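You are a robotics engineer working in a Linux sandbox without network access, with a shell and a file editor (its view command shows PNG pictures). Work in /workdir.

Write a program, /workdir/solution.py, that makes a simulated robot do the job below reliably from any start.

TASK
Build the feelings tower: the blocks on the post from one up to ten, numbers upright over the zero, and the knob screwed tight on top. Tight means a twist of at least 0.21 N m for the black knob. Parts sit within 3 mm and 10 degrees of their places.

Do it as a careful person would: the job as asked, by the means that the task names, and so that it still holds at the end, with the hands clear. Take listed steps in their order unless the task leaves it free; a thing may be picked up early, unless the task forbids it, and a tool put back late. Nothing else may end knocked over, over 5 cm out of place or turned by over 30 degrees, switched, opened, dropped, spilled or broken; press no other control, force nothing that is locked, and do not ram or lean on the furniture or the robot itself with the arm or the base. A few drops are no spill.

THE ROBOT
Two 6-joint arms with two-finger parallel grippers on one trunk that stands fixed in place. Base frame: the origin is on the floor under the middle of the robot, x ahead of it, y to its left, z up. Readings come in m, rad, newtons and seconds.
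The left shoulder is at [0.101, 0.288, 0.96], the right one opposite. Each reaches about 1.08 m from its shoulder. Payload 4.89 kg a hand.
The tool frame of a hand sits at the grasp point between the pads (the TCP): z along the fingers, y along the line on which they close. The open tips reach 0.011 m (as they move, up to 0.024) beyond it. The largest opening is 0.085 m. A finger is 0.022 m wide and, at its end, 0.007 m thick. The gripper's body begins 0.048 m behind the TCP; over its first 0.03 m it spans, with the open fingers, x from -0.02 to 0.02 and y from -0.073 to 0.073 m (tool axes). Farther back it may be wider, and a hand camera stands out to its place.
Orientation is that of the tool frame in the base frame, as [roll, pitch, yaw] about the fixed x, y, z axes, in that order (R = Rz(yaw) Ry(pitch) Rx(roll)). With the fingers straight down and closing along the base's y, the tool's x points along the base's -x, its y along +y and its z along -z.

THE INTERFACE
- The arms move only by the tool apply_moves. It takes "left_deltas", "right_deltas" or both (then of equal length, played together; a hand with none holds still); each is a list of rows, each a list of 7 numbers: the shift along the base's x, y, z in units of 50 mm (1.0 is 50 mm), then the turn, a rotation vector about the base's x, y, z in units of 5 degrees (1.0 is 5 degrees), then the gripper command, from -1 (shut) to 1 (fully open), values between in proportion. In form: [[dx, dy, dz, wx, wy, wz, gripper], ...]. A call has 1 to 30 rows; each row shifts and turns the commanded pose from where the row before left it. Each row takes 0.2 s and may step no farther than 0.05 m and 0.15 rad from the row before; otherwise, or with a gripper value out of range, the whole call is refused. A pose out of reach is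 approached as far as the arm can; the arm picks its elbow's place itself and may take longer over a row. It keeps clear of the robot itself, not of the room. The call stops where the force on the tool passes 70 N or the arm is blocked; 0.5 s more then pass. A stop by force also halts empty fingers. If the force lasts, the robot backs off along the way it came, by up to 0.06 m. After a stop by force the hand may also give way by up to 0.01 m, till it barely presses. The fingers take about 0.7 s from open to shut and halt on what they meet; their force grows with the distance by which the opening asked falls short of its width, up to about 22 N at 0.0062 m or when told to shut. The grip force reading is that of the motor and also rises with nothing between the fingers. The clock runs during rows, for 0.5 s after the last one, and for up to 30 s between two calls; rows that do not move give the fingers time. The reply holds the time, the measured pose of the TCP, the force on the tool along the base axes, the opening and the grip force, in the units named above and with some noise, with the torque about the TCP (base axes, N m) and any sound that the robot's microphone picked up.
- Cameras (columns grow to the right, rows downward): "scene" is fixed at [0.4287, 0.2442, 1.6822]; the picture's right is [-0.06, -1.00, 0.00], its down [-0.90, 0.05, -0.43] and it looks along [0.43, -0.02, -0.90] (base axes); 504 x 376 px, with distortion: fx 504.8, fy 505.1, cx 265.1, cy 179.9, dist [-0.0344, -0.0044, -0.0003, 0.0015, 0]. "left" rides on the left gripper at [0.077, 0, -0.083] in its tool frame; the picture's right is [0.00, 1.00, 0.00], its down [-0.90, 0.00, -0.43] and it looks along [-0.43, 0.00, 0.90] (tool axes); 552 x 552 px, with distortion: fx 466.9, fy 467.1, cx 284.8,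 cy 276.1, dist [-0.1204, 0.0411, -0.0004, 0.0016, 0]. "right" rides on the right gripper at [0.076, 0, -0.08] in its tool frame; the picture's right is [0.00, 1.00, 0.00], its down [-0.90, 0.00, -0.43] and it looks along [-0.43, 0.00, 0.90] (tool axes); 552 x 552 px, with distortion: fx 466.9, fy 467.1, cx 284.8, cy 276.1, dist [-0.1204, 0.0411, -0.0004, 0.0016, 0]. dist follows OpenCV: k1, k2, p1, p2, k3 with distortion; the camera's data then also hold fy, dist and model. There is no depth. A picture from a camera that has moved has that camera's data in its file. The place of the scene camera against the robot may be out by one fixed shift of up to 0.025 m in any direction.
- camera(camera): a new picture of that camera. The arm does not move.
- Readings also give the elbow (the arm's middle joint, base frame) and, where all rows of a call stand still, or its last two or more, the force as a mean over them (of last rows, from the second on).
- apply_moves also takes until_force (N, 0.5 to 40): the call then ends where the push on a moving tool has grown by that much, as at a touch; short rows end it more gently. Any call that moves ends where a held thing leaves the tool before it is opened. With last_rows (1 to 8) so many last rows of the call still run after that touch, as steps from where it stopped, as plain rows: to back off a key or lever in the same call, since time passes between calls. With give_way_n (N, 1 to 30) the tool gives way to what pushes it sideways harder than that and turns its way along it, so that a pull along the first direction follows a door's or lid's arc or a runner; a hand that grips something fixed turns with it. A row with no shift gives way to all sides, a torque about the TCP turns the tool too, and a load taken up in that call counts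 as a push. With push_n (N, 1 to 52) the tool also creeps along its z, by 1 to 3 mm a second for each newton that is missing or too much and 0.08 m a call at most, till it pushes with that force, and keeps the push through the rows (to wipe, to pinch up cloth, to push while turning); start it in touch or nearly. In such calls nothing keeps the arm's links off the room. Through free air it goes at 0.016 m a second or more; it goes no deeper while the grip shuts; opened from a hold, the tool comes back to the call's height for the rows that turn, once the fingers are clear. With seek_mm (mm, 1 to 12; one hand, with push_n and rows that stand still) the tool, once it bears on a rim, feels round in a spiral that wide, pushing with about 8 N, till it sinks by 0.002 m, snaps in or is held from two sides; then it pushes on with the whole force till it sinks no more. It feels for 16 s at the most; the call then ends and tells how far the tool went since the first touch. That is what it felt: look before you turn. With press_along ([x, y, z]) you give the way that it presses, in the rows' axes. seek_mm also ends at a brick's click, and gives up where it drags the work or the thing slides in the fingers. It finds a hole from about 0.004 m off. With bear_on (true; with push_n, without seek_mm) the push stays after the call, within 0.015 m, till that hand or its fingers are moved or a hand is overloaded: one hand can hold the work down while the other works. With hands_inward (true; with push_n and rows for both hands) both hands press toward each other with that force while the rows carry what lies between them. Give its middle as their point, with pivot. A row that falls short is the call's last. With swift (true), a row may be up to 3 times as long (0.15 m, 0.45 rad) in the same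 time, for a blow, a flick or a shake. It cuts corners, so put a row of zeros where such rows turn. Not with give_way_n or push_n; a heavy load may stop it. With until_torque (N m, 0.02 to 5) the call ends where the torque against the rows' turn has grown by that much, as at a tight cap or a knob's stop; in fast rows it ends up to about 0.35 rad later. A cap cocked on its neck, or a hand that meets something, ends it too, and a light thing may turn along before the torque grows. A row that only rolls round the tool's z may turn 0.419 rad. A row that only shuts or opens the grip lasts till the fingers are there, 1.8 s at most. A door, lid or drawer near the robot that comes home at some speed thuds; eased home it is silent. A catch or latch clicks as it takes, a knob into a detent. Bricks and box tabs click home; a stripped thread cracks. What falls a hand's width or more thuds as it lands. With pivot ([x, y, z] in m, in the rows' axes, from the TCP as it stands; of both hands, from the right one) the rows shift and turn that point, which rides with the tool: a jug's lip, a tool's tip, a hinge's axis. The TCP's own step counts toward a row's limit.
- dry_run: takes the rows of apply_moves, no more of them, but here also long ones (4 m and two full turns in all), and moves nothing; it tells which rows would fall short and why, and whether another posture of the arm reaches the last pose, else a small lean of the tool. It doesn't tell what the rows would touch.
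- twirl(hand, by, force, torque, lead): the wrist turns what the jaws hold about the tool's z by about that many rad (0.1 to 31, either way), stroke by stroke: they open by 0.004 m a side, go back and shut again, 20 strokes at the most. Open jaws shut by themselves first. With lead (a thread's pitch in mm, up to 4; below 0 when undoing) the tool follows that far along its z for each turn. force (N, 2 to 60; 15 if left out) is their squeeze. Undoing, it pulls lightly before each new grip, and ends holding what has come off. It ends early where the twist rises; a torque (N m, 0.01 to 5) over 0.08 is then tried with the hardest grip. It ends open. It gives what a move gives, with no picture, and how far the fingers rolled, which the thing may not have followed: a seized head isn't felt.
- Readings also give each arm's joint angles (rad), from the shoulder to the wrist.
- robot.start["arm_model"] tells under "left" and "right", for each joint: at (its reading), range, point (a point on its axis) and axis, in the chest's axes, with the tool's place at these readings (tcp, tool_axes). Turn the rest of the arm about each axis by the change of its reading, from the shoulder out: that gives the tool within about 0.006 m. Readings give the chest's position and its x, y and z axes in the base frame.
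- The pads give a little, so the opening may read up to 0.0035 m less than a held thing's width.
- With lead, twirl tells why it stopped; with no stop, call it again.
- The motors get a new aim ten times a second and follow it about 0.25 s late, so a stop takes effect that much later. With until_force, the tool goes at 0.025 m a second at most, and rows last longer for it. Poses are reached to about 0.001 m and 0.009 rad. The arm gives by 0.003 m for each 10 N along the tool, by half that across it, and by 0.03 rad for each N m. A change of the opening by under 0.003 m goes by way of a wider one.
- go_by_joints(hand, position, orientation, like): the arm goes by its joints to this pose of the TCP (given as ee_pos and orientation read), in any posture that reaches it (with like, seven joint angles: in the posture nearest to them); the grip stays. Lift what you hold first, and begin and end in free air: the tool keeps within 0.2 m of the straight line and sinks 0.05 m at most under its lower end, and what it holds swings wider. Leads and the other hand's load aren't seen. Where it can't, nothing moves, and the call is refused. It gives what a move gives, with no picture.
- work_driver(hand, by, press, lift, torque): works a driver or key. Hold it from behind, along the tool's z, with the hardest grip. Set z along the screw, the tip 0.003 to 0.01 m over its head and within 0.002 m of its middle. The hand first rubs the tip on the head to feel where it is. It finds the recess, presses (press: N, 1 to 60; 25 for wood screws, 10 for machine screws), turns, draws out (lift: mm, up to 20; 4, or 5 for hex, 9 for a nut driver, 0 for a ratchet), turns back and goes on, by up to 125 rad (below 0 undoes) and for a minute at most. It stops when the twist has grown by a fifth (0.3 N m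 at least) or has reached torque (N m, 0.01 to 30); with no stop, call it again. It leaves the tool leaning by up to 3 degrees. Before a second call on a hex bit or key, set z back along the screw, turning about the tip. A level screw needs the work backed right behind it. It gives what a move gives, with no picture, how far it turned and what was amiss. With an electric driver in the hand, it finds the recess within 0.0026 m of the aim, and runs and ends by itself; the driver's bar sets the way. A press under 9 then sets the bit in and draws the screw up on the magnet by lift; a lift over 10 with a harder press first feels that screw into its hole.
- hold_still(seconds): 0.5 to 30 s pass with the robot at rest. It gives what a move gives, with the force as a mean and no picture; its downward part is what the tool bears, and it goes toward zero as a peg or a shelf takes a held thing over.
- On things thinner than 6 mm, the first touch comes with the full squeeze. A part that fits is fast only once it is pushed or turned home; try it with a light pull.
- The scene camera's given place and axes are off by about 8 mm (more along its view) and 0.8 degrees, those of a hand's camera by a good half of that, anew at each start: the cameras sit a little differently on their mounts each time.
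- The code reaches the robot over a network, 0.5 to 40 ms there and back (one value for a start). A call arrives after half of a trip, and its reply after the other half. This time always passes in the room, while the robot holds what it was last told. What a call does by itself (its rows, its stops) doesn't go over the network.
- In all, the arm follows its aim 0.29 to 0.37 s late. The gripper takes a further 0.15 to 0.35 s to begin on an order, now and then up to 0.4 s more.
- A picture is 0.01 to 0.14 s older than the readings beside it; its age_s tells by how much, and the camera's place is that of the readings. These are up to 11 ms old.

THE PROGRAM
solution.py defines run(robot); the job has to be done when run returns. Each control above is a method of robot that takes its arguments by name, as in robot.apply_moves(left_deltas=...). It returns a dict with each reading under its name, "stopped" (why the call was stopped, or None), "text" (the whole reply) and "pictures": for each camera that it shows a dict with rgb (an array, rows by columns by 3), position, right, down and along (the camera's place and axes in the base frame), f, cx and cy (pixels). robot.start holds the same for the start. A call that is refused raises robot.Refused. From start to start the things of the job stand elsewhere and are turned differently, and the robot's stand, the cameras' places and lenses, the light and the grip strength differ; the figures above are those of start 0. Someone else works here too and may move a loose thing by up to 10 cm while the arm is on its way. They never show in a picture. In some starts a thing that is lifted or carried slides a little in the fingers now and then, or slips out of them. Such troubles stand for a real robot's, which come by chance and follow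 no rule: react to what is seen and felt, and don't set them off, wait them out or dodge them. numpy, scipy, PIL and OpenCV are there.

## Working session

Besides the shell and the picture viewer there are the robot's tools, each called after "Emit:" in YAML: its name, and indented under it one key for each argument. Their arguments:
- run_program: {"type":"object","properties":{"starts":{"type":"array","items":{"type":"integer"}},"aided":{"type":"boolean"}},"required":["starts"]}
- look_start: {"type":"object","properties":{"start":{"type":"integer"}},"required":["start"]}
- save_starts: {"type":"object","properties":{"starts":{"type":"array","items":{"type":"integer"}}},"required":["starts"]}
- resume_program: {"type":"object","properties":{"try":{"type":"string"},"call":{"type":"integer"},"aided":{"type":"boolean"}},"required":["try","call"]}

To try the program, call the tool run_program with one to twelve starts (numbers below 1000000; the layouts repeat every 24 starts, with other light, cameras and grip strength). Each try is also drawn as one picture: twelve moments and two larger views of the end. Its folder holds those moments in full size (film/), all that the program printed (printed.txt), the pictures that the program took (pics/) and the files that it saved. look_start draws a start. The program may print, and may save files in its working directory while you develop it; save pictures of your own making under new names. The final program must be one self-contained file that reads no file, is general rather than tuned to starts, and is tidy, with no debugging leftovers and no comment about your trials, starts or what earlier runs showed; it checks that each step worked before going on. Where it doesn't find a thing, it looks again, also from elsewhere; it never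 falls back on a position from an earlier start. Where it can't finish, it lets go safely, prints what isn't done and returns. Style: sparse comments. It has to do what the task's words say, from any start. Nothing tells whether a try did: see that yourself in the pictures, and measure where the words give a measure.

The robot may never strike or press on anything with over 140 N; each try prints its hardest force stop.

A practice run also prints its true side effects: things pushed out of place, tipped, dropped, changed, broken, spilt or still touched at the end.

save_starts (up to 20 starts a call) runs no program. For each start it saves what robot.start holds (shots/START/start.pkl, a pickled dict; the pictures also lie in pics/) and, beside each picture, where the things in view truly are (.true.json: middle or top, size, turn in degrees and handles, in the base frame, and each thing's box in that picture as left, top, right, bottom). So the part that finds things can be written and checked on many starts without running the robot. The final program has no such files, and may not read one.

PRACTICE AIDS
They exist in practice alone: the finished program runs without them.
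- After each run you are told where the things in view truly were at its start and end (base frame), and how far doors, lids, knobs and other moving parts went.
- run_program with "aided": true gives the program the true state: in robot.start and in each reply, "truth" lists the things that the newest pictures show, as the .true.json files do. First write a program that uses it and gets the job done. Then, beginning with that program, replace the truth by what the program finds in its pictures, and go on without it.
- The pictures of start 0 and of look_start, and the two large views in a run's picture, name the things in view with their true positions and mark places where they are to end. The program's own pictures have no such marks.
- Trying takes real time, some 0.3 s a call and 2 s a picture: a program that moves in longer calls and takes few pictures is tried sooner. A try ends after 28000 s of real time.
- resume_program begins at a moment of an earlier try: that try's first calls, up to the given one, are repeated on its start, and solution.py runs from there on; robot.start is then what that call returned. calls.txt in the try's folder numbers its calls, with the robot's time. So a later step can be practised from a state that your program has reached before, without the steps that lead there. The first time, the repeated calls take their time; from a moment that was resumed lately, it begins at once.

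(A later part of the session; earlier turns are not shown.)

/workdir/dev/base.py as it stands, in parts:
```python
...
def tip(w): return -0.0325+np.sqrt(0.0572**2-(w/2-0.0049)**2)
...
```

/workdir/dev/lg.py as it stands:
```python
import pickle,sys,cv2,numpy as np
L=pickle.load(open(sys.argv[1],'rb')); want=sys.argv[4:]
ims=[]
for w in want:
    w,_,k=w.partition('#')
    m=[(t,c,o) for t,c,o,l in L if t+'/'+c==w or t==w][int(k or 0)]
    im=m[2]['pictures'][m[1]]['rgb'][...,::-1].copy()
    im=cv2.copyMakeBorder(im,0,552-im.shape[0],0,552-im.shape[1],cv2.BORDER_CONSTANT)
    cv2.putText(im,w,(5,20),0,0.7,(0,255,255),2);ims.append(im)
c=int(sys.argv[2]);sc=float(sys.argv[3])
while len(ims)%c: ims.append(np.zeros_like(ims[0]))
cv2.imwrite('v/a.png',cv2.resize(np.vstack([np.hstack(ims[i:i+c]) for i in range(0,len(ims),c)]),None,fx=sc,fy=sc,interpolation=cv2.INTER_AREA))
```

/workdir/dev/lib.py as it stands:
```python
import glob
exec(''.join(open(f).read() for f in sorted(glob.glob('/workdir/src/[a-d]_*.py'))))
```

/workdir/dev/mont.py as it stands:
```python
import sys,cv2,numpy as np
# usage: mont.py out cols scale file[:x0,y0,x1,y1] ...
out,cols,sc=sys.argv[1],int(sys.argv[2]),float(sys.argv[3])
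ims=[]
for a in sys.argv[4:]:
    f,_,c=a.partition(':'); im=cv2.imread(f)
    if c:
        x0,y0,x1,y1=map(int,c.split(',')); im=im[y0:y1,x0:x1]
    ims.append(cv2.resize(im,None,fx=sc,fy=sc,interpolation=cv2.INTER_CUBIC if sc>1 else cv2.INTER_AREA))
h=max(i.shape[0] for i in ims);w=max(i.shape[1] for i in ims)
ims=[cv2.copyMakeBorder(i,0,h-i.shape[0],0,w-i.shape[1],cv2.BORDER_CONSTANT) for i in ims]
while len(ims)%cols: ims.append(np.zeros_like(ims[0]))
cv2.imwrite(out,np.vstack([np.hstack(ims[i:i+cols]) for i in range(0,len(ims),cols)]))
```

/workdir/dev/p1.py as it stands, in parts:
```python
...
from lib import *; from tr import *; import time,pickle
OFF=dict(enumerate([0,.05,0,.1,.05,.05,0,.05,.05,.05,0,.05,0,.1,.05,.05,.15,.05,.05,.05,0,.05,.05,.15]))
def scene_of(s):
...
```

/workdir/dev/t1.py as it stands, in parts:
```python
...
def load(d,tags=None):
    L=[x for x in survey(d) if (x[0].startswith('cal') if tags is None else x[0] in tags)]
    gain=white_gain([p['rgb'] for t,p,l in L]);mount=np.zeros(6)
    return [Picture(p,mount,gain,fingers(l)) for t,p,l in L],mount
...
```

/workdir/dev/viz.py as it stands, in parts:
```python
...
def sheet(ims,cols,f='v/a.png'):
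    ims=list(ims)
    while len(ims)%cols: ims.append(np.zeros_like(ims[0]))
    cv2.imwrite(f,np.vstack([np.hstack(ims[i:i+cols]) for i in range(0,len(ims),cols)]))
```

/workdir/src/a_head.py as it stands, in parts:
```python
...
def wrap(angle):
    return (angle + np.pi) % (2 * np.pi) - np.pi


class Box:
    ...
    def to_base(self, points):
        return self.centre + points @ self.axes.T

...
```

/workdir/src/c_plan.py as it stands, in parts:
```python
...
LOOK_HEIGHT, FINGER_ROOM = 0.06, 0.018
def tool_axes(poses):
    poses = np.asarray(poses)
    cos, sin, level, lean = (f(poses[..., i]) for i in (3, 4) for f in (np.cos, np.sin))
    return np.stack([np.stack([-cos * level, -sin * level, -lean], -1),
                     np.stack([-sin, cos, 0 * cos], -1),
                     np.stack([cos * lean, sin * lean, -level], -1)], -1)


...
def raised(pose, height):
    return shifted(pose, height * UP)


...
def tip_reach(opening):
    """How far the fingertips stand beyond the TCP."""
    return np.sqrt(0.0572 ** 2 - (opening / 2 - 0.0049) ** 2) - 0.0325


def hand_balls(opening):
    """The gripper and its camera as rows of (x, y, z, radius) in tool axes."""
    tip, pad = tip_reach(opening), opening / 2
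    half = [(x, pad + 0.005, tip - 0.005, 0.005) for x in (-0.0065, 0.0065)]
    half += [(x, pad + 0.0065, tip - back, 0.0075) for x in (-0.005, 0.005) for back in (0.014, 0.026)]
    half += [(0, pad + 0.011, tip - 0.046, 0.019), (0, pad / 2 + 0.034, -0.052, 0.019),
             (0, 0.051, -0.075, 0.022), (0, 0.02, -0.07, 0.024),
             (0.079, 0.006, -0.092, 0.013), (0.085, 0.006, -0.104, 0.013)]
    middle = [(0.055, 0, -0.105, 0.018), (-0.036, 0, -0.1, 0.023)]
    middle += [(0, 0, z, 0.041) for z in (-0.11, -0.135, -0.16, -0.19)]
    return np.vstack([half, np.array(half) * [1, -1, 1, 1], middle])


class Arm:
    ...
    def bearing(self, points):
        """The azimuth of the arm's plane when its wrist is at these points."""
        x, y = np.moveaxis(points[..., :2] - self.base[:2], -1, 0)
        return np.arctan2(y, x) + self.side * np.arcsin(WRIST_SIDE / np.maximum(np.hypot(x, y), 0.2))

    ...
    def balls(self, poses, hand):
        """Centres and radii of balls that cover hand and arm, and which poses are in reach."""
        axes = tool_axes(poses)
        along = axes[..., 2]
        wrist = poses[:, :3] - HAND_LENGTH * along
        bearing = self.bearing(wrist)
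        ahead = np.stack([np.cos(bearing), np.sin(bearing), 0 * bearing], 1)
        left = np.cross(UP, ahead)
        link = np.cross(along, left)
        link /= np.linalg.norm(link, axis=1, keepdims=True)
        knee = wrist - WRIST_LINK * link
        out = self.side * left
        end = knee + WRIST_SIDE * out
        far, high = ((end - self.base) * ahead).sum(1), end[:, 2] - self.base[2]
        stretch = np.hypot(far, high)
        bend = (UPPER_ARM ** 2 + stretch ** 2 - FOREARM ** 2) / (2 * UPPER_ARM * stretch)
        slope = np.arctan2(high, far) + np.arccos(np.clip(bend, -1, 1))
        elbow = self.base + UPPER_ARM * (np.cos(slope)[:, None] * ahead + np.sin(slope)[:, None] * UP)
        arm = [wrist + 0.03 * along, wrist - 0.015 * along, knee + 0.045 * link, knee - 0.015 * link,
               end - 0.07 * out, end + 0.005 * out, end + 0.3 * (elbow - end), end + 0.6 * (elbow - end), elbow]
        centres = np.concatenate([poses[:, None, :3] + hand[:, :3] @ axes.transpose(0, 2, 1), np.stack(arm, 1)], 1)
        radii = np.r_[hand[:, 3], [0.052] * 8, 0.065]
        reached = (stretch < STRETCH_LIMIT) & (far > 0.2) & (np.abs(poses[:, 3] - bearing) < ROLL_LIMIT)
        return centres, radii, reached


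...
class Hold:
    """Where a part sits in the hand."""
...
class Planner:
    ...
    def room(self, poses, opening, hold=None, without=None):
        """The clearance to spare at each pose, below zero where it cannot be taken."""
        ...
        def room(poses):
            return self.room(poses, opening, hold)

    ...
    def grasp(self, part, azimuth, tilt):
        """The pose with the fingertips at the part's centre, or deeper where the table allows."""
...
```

```bash
cd /workdir; python - <<'E'
s=open('src/c_plan.py').read()
a=s.index('    half += [(0, pad + 0.011'); b=s.index('    middle = [(0.055')
s=s[:a]+'''    knuckle = min(0.045 + 0.32 * pad, 0.055)
    half += [(0, pad + 0.007, tip - 0.04, 0.011), (0, pad + 0.017, tip - 0.05, 0.015),
             (0, (pad + 0.017 + knuckle) / 2, tip / 2 - 0.064, 0.016), (0, knuckle, -0.078, 0.016),
             (0, 0.02, -0.07, 0.024), (0.079, 0.006, -0.092, 0.013), (0.085, 0.006, -0.104, 0.013)]
'''+s[b:]
a=s.index('        arm = [wrist + 0.03'); b=s.index('        centres = np.concatenate([poses')
s=s[:a]+'''        arm = [wrist - 0.02 * along, wrist + 0.01 * along, *(knee + k * link for k in (-0.01, 0.025, 0.06)),
               *(end + k * out for k in (-0.106, -0.076, -0.046, -0.016, 0.013)),
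               *(end + k * (elbow - end) for k in (0.09, 0.18, 0.27, 0.36, 0.48, 0.6, 0.8)), elbow]
'''+s[b:]
s=s.replace('[0.052] * 8, 0.065]','[0.043] * (len(arm) - 1), 0.065]')
open('src/c_plan.py','w').write(s)
E
cat > dev/p3.py <<'E'
import sys;sys.path.insert(0,'dev')
from p1 import *
def options(P,p):
    o=[];b=P.arm.bearing(p.centre)
    for az in b+np.arange(-170,180,5)*DEG:
        d=(wrap(4*(az-p.yaw))/4)/DEG
        ts=np.arange(-48,56,4)*DEG;g=np.array([P.grasp(p,az,t) for t in ts]);w=Hold(p,g[0,:3],tool_axes(g[0])).width
        k=int(round((az-p.yaw)/(np.pi/2)))%2;W=2*p.half[1-k]
        w=min(w,W/np.cos(d*DEG)+.022*abs(np.tan(d*DEG)))
        if w+.012>.085: continue
        col=np.array([raised(x,h) for x in g for h in np.linspace(0,LOOK_HEIGHT,4)])
        r=P.room(col,w+.012,without=p.name).reshape(len(g),-1).min(1)
        if r.max()>0: o.append((abs(d),round(g[0,3]/DEG),round(ts[r.argmax()]/DEG),round(r.max()*1e3)))
    o.sort();return o
for a in sys.argv[1:]:
    s,n=a.split(':');s=int(s);n=int(n) if n!='k' else 'knob'
    sc=scene_of(s);st=pickle.load(open(f'shots/{s}/start.pkl','rb'))
    sc.sheet.centre[0]+=.02
    for k in range(1,n if n!='knob' else 11): del sc.loose[k]
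    p=sc.loose[n];print(s,n,(p.centre-[0,OFF[s],0]).round(3)[:2],round(p.yaw/DEG))
    for h in ('left','right'):
        o=options(Planner(sc,Arm(st,h)),p);print('    ',h,len(o),' '.join('d%.0f:%d/%d:%d'%x for x in o[:3]), '| best', ' '.join('d%.0f:%d/%d:%d'%x for x in sorted(o,key=lambda x:-x[3])[:1]))
E
python dev/p3.py 0:6 1:6 2:1 2:8 3:6 4:1 5:8 7:1 8:1 10:1 11:4 15:1 17:6 18:1 22:1 12:1; grep -n "def room" -A8 src/c_plan.py
```

```text
0 6 [0.891 0.042] 107
     left 50 d2:-161/-28:1 d2:-71/0:3 d2:19/28:1 | best d18:-1/36:13
     right 35 d1:16/8:12 d4:21/8:13 d6:11/12:10 | best d24:-139/-12:15
1 6 [0.893 0.02 ] -174
     left 46 d0:-84/12:3 d5:-79/12:4 d5:-89/40:2 | best d40:136/-12:14
     right 12 d14:172/-48:3 d14:-8/44:2 d19:167/-40:6 | best d24:162/-32:8
2 1 [0.93  0.068] 65
     left 35 d16:-9/40:4 d16:-99/32:13 d16:81/-32:13 | best d21:-4/32:14
     right 24 d2:-113/-24:12 d3:-118/-24:13 d7:-108/-28:5 | best d18:-133/-28:14
2 8 [0.956 0.173] -86
     left 44 d1:3/4:5 d1:93/-32:13 d1:-87/32:13 | best d26:-22/24:15
     right 0  | best 
3 6 [ 0.917 -0.018] -41
     left 4 d28:-103/52:11 d28:77/-48:3 d33:-98/52:4 | best d28:-103/52:11
     right 0  | best 
4 1 [ 0.941 -0.07 ] 15
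     left 0  | best 
     right 0  | best 
5 8 [0.971 0.1  ] 87
     left 30 d0:-3/36:7 d5:2/36:10 d5:92/-32:9 | best d15:-168/-40:15
     right 0  | best 
7 1 [0.928 0.023] 99
     left 23 d2:-79/8:4 d2:101/-8:4 d7:106/-8:2 | best d28:-19/40:14
     right 10 d8:17/20:0 d13:22/20:2 d17:172/-48:5 | best d27:-18/40:14
8 1 [0.917 0.023] 101
     left 40 d0:11/4:3 d0:101/-4:1 d0:-169/-4:3 | best d30:-19/40:14
     right 9 d19:-8/40:3 d19:172/-48:5 d24:-13/40:9 | best d29:162/-44:14
10 1 [0.948 0.059] -133
     left 25 d11:-54/48:2 d11:126/-48:2 d16:-59/48:12 | best d21:116/-48:14
     right 23 d1:-134/-24:13 d4:-129/-24:13 d6:-139/-28:13 | best d21:26/32:14
11 4 [0.957 0.111] 74
     left 43 d2:-18/32:3 d3:-13/32:14 d8:-8/36:14 | best d3:-13/32:14
     right 0  | best 
15 1 [ 0.97  -0.048] -138
     left 2 d14:-62/40:0 d14:118/-40:0 | best d14:-62/40:0
     right 0  | best 
17 6 [0.927 0.058] 43
     left 51 d1:-136/-4:8 d1:-46/4:0 d1:44/4:8 | best d36:-101/36:15
     right 21 d1:-136/-24:13 d4:-141/-28:13 d4:39/24:2 | best d36:169/-44:15
18 1 [ 0.929 -0.031] 154
     left 0  | best 
     right 0  | best 
22 1 [ 0.851 -0.005] -18
     left 34 d1:-17/44:1 d4:-22/44:2 d4:-112/12:1 | best d31:-77/28:14
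     right 16 d0:-18/44:2 d0:162/-48:3 d5:-23/44:3 | best d35:127/-48:12
12 1 [ 0.807 -0.024] 6
     left 41 d2:-172/-48:2 d2:8/52:3 d2:98/-32:10 | best d17:-67/32:14
     right 45 d2:94/-32:10 d2:4/44:3 d2:-86/32:13 | best d18:-66/32:14
198:    def room(self, poses, opening, hold=None, without=None):
199-        """The clearance to spare at each pose, below zero where it cannot be taken."""
200-        hand = hand_balls(opening)
201-        centres, radii, reached = self.arm.balls(np.atleast_2d(poses), np.vstack([hand, hold.balls()]) if hold else hand)
202-        room = (centres[..., 2] - radii).min(1) - self.scene.table + 0.008 * (opening < 1)
203-        for box, margin in self.scene.obstacles(without) + [(self.other_arm, 0.02)] * bool(self.other_arm):
204-            room = np.minimum(room, (box.distance(centres) - radii).min(1) - margin)
205-        return np.where(reached, room, -1.0)
206-
--
209:        def room(poses):
210-            return self.room(poses, opening, hold)
211-
212-        ends = np.array([start, goal])
213-        for slope, tries in ((0.2, 100), (0.05, 200), (0.0, 400)):
214-            tight = room(ends) - 0.001
215-
216-            def free(poses):
217-                apart = np.linalg.norm((poses[:, None] - ends) * METRIC, axis=2)
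```

```bash
cd /workdir; cat > dev/p4.py <<'E'
import sys;sys.path.insert(0,'dev')
from p1 import *
rng=np.random.default_rng(0)
def search(P,p,mode,N=30000):
    b=P.arm.bearing(p.centre)
    az=b+rng.uniform(-160,160,N)*DEG;t=rng.uniform(-55,58,N)*DEG
    poses=np.c_[np.zeros((N,3)),az,t];A=tool_axes(poses);f=np.stack([np.cos(az),np.sin(az),0*az],1)
    op=.085;side=rng.choice([-1,1],N)
    if mode=='grasp':
        ext=np.abs(A[:,:,1]@p.axes)@p.half
        lat=side*np.maximum(op/2-ext-.003,0);fw=rng.uniform(-.012,.012,N);tip=p.centre+lat[:,None]*A[:,:,1]+fw[:,None]*f
        tip[:,2]=.73+.004+.011*abs(np.sin(t))
        poses[:,:3]=tip-tip_reach(op)*A[:,:,2];ok=ext<.039
    else:
        c=p.to_base(np.c_[rng.uniform(-1,1,(N,2))*(.0 if mode=='hole' else .012),np.full(N,.009)])
        corner=np.c_[np.sign(t)*.011,side*(op/2+.0035),np.full(N,tip_reach(op))]
        poses[:,:3]=c-np.einsum('nij,nj->ni',A,corner);ok=np.ones(N,bool)
    r=np.concatenate([np.minimum(P.room(x,op,without=p.name),P.room(x+[0,0,.04,0,0],op,without=p.name)) for x in np.array_split(poses,30)]);r[~ok]=-1
    i=r.argmax();return '%s n=%d best %.0f az %.0f t %.0f d %.0f'%(mode,(r>0).sum(),r[i]*1e3,az[i]/DEG,t[i]/DEG,wrap(4*(az[i]-p.yaw))/4/DEG)
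for a in sys.argv[1:]:
    s,n=a.split(':');s=int(s);n=int(n) if n!='k' else 'knob'
    sc=scene_of(s);st=pickle.load(open(f'shots/{s}/start.pkl','rb'))
    sc.sheet.centre[0]+=.02
    for k in range(1,n if n!='knob' else 11): del sc.loose[k]
    p=sc.loose[n];print(s,n,(p.centre-[0,OFF[s],0]).round(3)[:2],round(p.yaw/DEG),sc.stand.centre[:2],[(k,q.centre[:2].round(3).tolist()) for k,q in sc.loose.items() if k!=n and np.linalg.norm(q.centre-p.centre)<.13])
    for h in ('left','right'):
        print('   ',h,' | '.join(search(Planner(sc,Arm(st,h)),p,m) for m in('grasp','hole','top')))
E
python dev/p4.py 3:6 4:1 15:1 18:1 1:6 22:1; python dev/mont.py v/a.png 2 1.5 shots/3/pics/000_scene.png shots/4/pics/000_scene.png shots/15/pics/000_scene.png shots/18/pics/000_scene.png
```

```text
3 6 [ 0.917 -0.018] -41 [0.808 0.234] []
    left grasp n=122 best 13 az 76 t -52 d 27 | hole n=1183 best 15 az -125 t 29 d 6 | top n=1103 best 17 az -128 t 18 d 3
    right grasp n=0 best -18 az 10 t 24 d -39 | hole n=1 best 0 az 172 t -54 d 33 | top n=59 best 11 az 1 t 44 d 42
4 1 [ 0.941 -0.07 ] 15 [0.793 0.202] []
    left grasp n=0 best -9 az 99 t -36 d -6 | hole n=0 best -7 az -52 t 27 d 23 | top n=0 best -5 az -53 t 25 d 22
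    right grasp n=0 best -20 az -125 t -14 d 40 | hole n=0 best -10 az 166 t -31 d -29 | top n=0 best -4 az -8 t 32 d -23
15 1 [ 0.97  -0.048] -138 [0.875 0.225] [(6, [0.926, 0.083])]
    left grasp n=19 best 2 az -28 t 35 d 20 | hole n=251 best 14 az -12 t 35 d 36 | top n=284 best 17 az -11 t 38 d 37
    right grasp n=0 best -7 az -124 t -24 d 14 | hole n=4 best 2 az -2 t 39 d -44 | top n=10 best 5 az 2 t 37 d -40
18 1 [ 0.929 -0.031] 154 [0.811 0.224] [(6, [0.884, 0.099])]
    left grasp n=0 best -7 az -45 t 58 d -19 | hole n=67 best 5 az -114 t 23 d 2 | top n=124 best 14 az -123 t 18 d -7
    right grasp n=0 best -13 az 175 t -23 d 21 | hole n=0 best -2 az 17 t 19 d 43 | top n=14 best 4 az 10 t 23 d 36
1 6 [0.893 0.02 ] -174 [0.837 0.175] []
    left grasp n=986 best 14 az 89 t -44 d -7 | hole n=979 best 24 az 103 t -47 d 7 | top n=1045 best 24 az 98 t -46 d 2
    right grasp n=142 best 6 az 146 t -34 d -40 | hole n=37 best 6 az -107 t -10 d -23 | top n=68 best 9 az -55 t 38 d 29
22 1 [ 0.851 -0.005] -18 [0.809 0.235] [(8, [0.917, 0.15])]
    left grasp n=1977 best 14 az 134 t -41 d -28 | hole n=6220 best 23 az 113 t -53 d 41 | top n=5871 best 28 az -69 t 34 d 39
    right grasp n=1271 best 14 az 122 t -42 d -40 | hole n=3206 best 23 az -123 t -1 d -15 | top n=3156 best 28 az 114 t -40 d 42
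```

View /workdir/v/a.png

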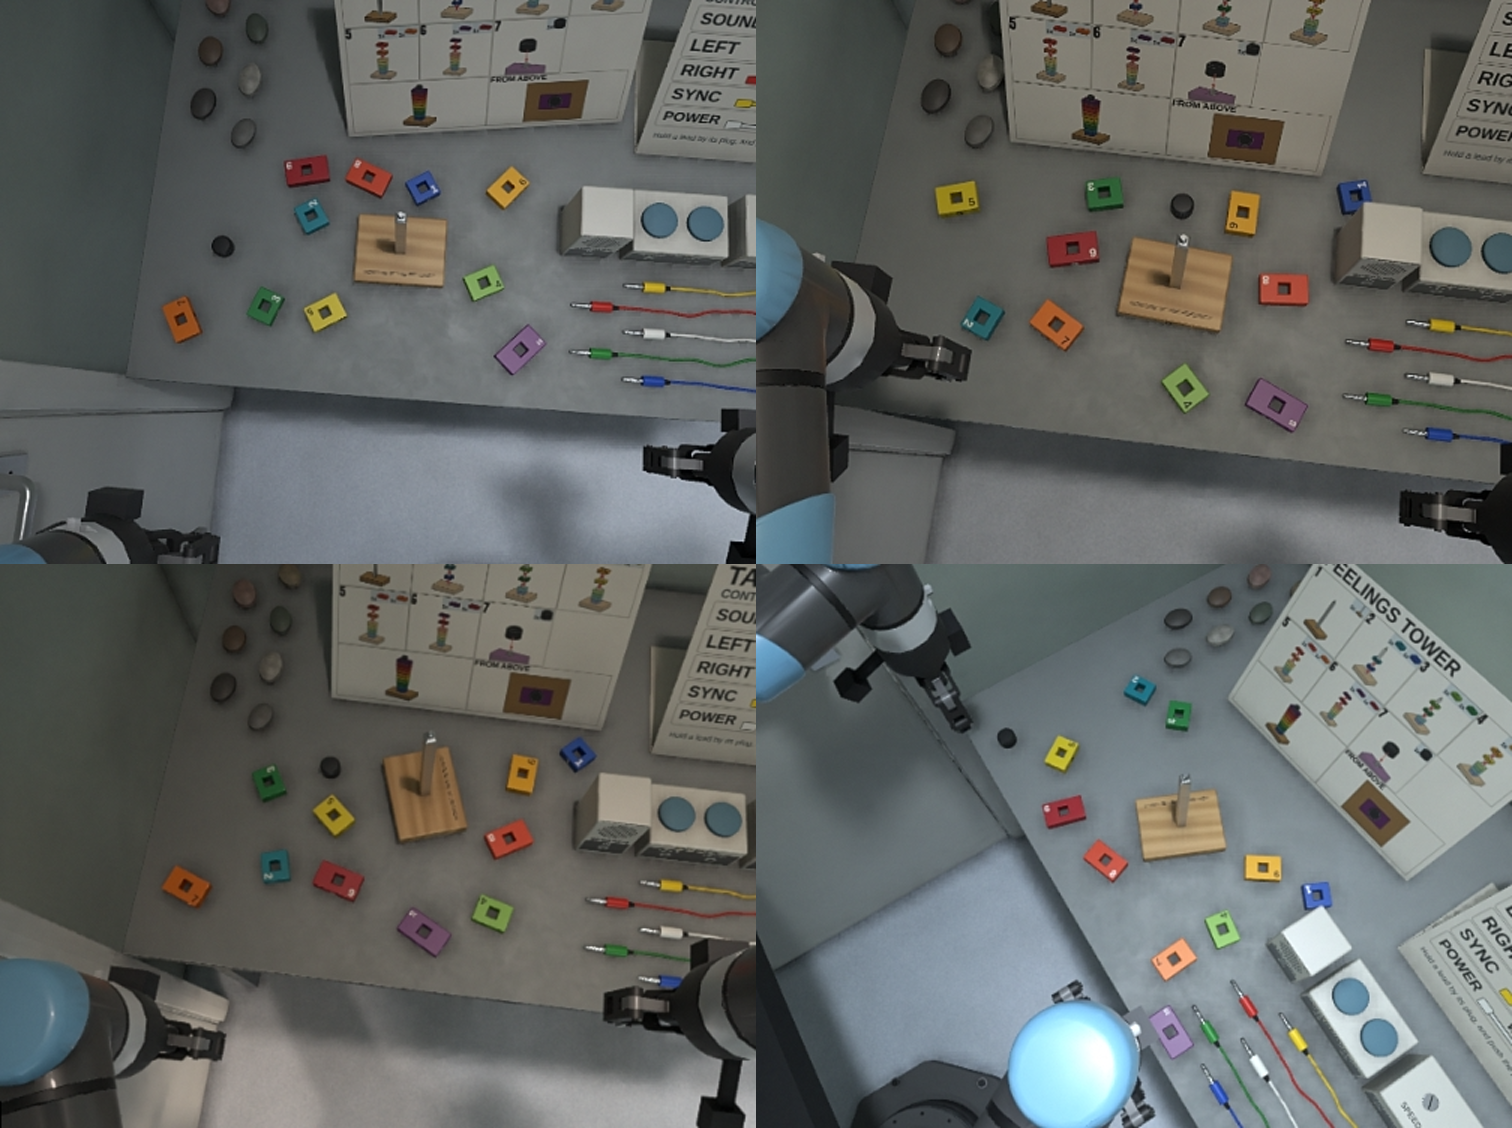

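```bash
cd /workdir; sed -i 's/\[0,.05,0,.1,.05/[0,.05,0,.05,.05/' dev/p1.py; cat > dev/p5.py <<'E'
import sys;sys.path.insert(0,'dev')
import lib
from p1 import *
rng=np.random.default_rng(0)
old=lib.tool_axes
def ta(p):
    p=np.asarray(p);A=old(p)
    if p.shape[-1]==6:
        r=p[...,5];c,s=np.cos(r)[...,None],np.sin(r)[...,None]
        A=np.stack([A[...,0],c*A[...,1]+s*A[...,2],c*A[...,2]-s*A[...,1]],-1)
    return A
lib.tool_axes=ta
def build(p,mode,X,op):
    N=len(X);poses=np.c_[np.zeros((N,3)),X[:,:3]];A=ta(poses);side=np.sign(X[:,3]);ok=np.ones(N,bool)
    if mode=='grasp':
        az=X[:,0];f=np.stack([np.cos(az),np.sin(az),0*az],1)
        ext=np.abs(A[:,:,1]@p.axes)@p.half
        lat=X[:,3].clip(-1,1)*np.maximum(op/2-ext-.003,0);tip=p.centre+lat[:,None]*A[:,:,1]+.012*X[:,4:5].clip(-1,1)*f
        tip[:,2]=.73+.002+.011*abs(A[:,2,0])+(op/2+.005)*abs(A[:,2,1])
        poses[:,:3]=tip-tip_reach(op)*A[:,:,2];ok=(ext<op/2-.003)&(abs(A[:,2,1])<.15)
    else:
        c=p.to_base(np.c_[X[:,4:6].clip(-1,1)*(.0 if mode=='hole' else .013),np.full(N,.006 if mode=='hole' else .009)])
        corner=np.c_[-np.sign(A[:,2,0])*.011,side*(op/2+.0035),np.full(N,tip_reach(op))]
        poses[:,:3]=c-np.einsum('nij,nj->ni',A,corner)
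    return poses,ok
def search(P,p,mode,op,N=8000):
    b=P.arm.bearing(p.centre)
    X=np.c_[b+rng.uniform(-160,160,N)*DEG,rng.uniform(-65,65,N)*DEG,rng.uniform(-50,50,N)*DEG*(.2 if mode=='grasp' else 1),rng.uniform(-1,1,(N,3))]
    for it in range(4):
        poses,ok=build(p,mode,X,op)
        r=np.concatenate([np.minimum(P.room(x,op,without=p.name),P.room(x+[0,0,.03,0,0,0],op,without=p.name)) for x in np.array_split(poses,8)]);r[~ok]=-1
        o=np.argsort(-r)[:40];best=(r[o[0]],X[o[0]])
        X=np.vstack([X[o],X[o].repeat(50,0)+rng.normal(size=(2000,6))*[.1,.06,.06,.2,.3,.3]*.7**it])
    return '%s/%d %.0f (%s)'%(mode,op*1e3,best[0]*1e3,' '.join('%.0f'%v for v in best[1][:3]/DEG))
for a in sys.argv[1:]:
    s,n=a.split(':');s=int(s);n=int(n) if n!='k' else 'knob'
    sc=scene_of(s);st=pickle.load(open(f'shots/{s}/start.pkl','rb'))
    sc.sheet.centre[0]+=.02
    for k in range(1,n if n!='knob' else 11): del sc.loose[k]
    p=sc.loose[n];print(s,n)
    for h in ('left','right'):
        print('   ',h,' | '.join(search(Planner(sc,Arm(st,h)),p,m,op) for m,op in(('grasp',.085),('grasp',.06),('hole',.085),('hole',.01),('top',.085),('top',.01))))
E
python dev/p5.py 4:1 15:1 18:1
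```

```text
4 1
    left grasp/85 -3 (82 -33 9) | grasp/60 2 (79 -64 8) | hole/85 0 (-157 8 -14) | hole/10 5 (34 -62 47) | top/85 5 (16 -6 12) | top/10 11 (44 -62 39)
    right grasp/85 -14 (-127 -13 -7) | grasp/60 -17 (-133 -15 0) | hole/85 -2 (-42 9 -21) | hole/10 -2 (-133 -7 -55) | top/85 6 (-48 1 -28) | top/10 8 (-129 -1 -55)
15 1
    left grasp/85 7 (-16 35 9) | grasp/60 8 (-77 36 -10) | hole/85 17 (-8 34 6) | hole/10 20 (-166 -22 -36) | top/85 21 (-6 34 4) | top/10 23 (-101 39 -42)
    right grasp/85 -1 (-124 -25 -8) | grasp/60 1 (-131 -25 -1) | hole/85 11 (131 9 36) | hole/10 6 (-131 -26 1) | top/85 13 (133 12 40) | top/10 12 (-126 -29 -5)
18 1
    left grasp/85 -2 (71 -63 8) | grasp/60 1 (92 -65 -8) | hole/85 9 (-101 37 -50) | hole/10 13 (-136 -8 -41) | top/85 20 (94 -44 46) | top/10 22 (105 -46 29)
    right grasp/85 -5 (8 23 9) | grasp/60 -8 (129 -55 13) | hole/85 1 (12 18 -4) | hole/10 12 (-133 -8 -43) | top/85 11 (10 31 12) | top/10 21 (131 -56 14)
```

```bash
cd /workdir; ls runs/006_start4/pics | head -30; python dev/lg.py runs/006_start4/log.pkl 3 1 cal2 cal3 cal4
```

```text
000_left.json
000_left.png
000_right.json
000_right.png
000_scene.json
000_scene.png
002_scene.json
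002_scene.png
004_left.json
004_left.png
007_left.json
007_left.png
009_left.json
009_left.png
012_left.json
012_left.png
014_left.json
014_left.png
017_left.json
017_left.png
```

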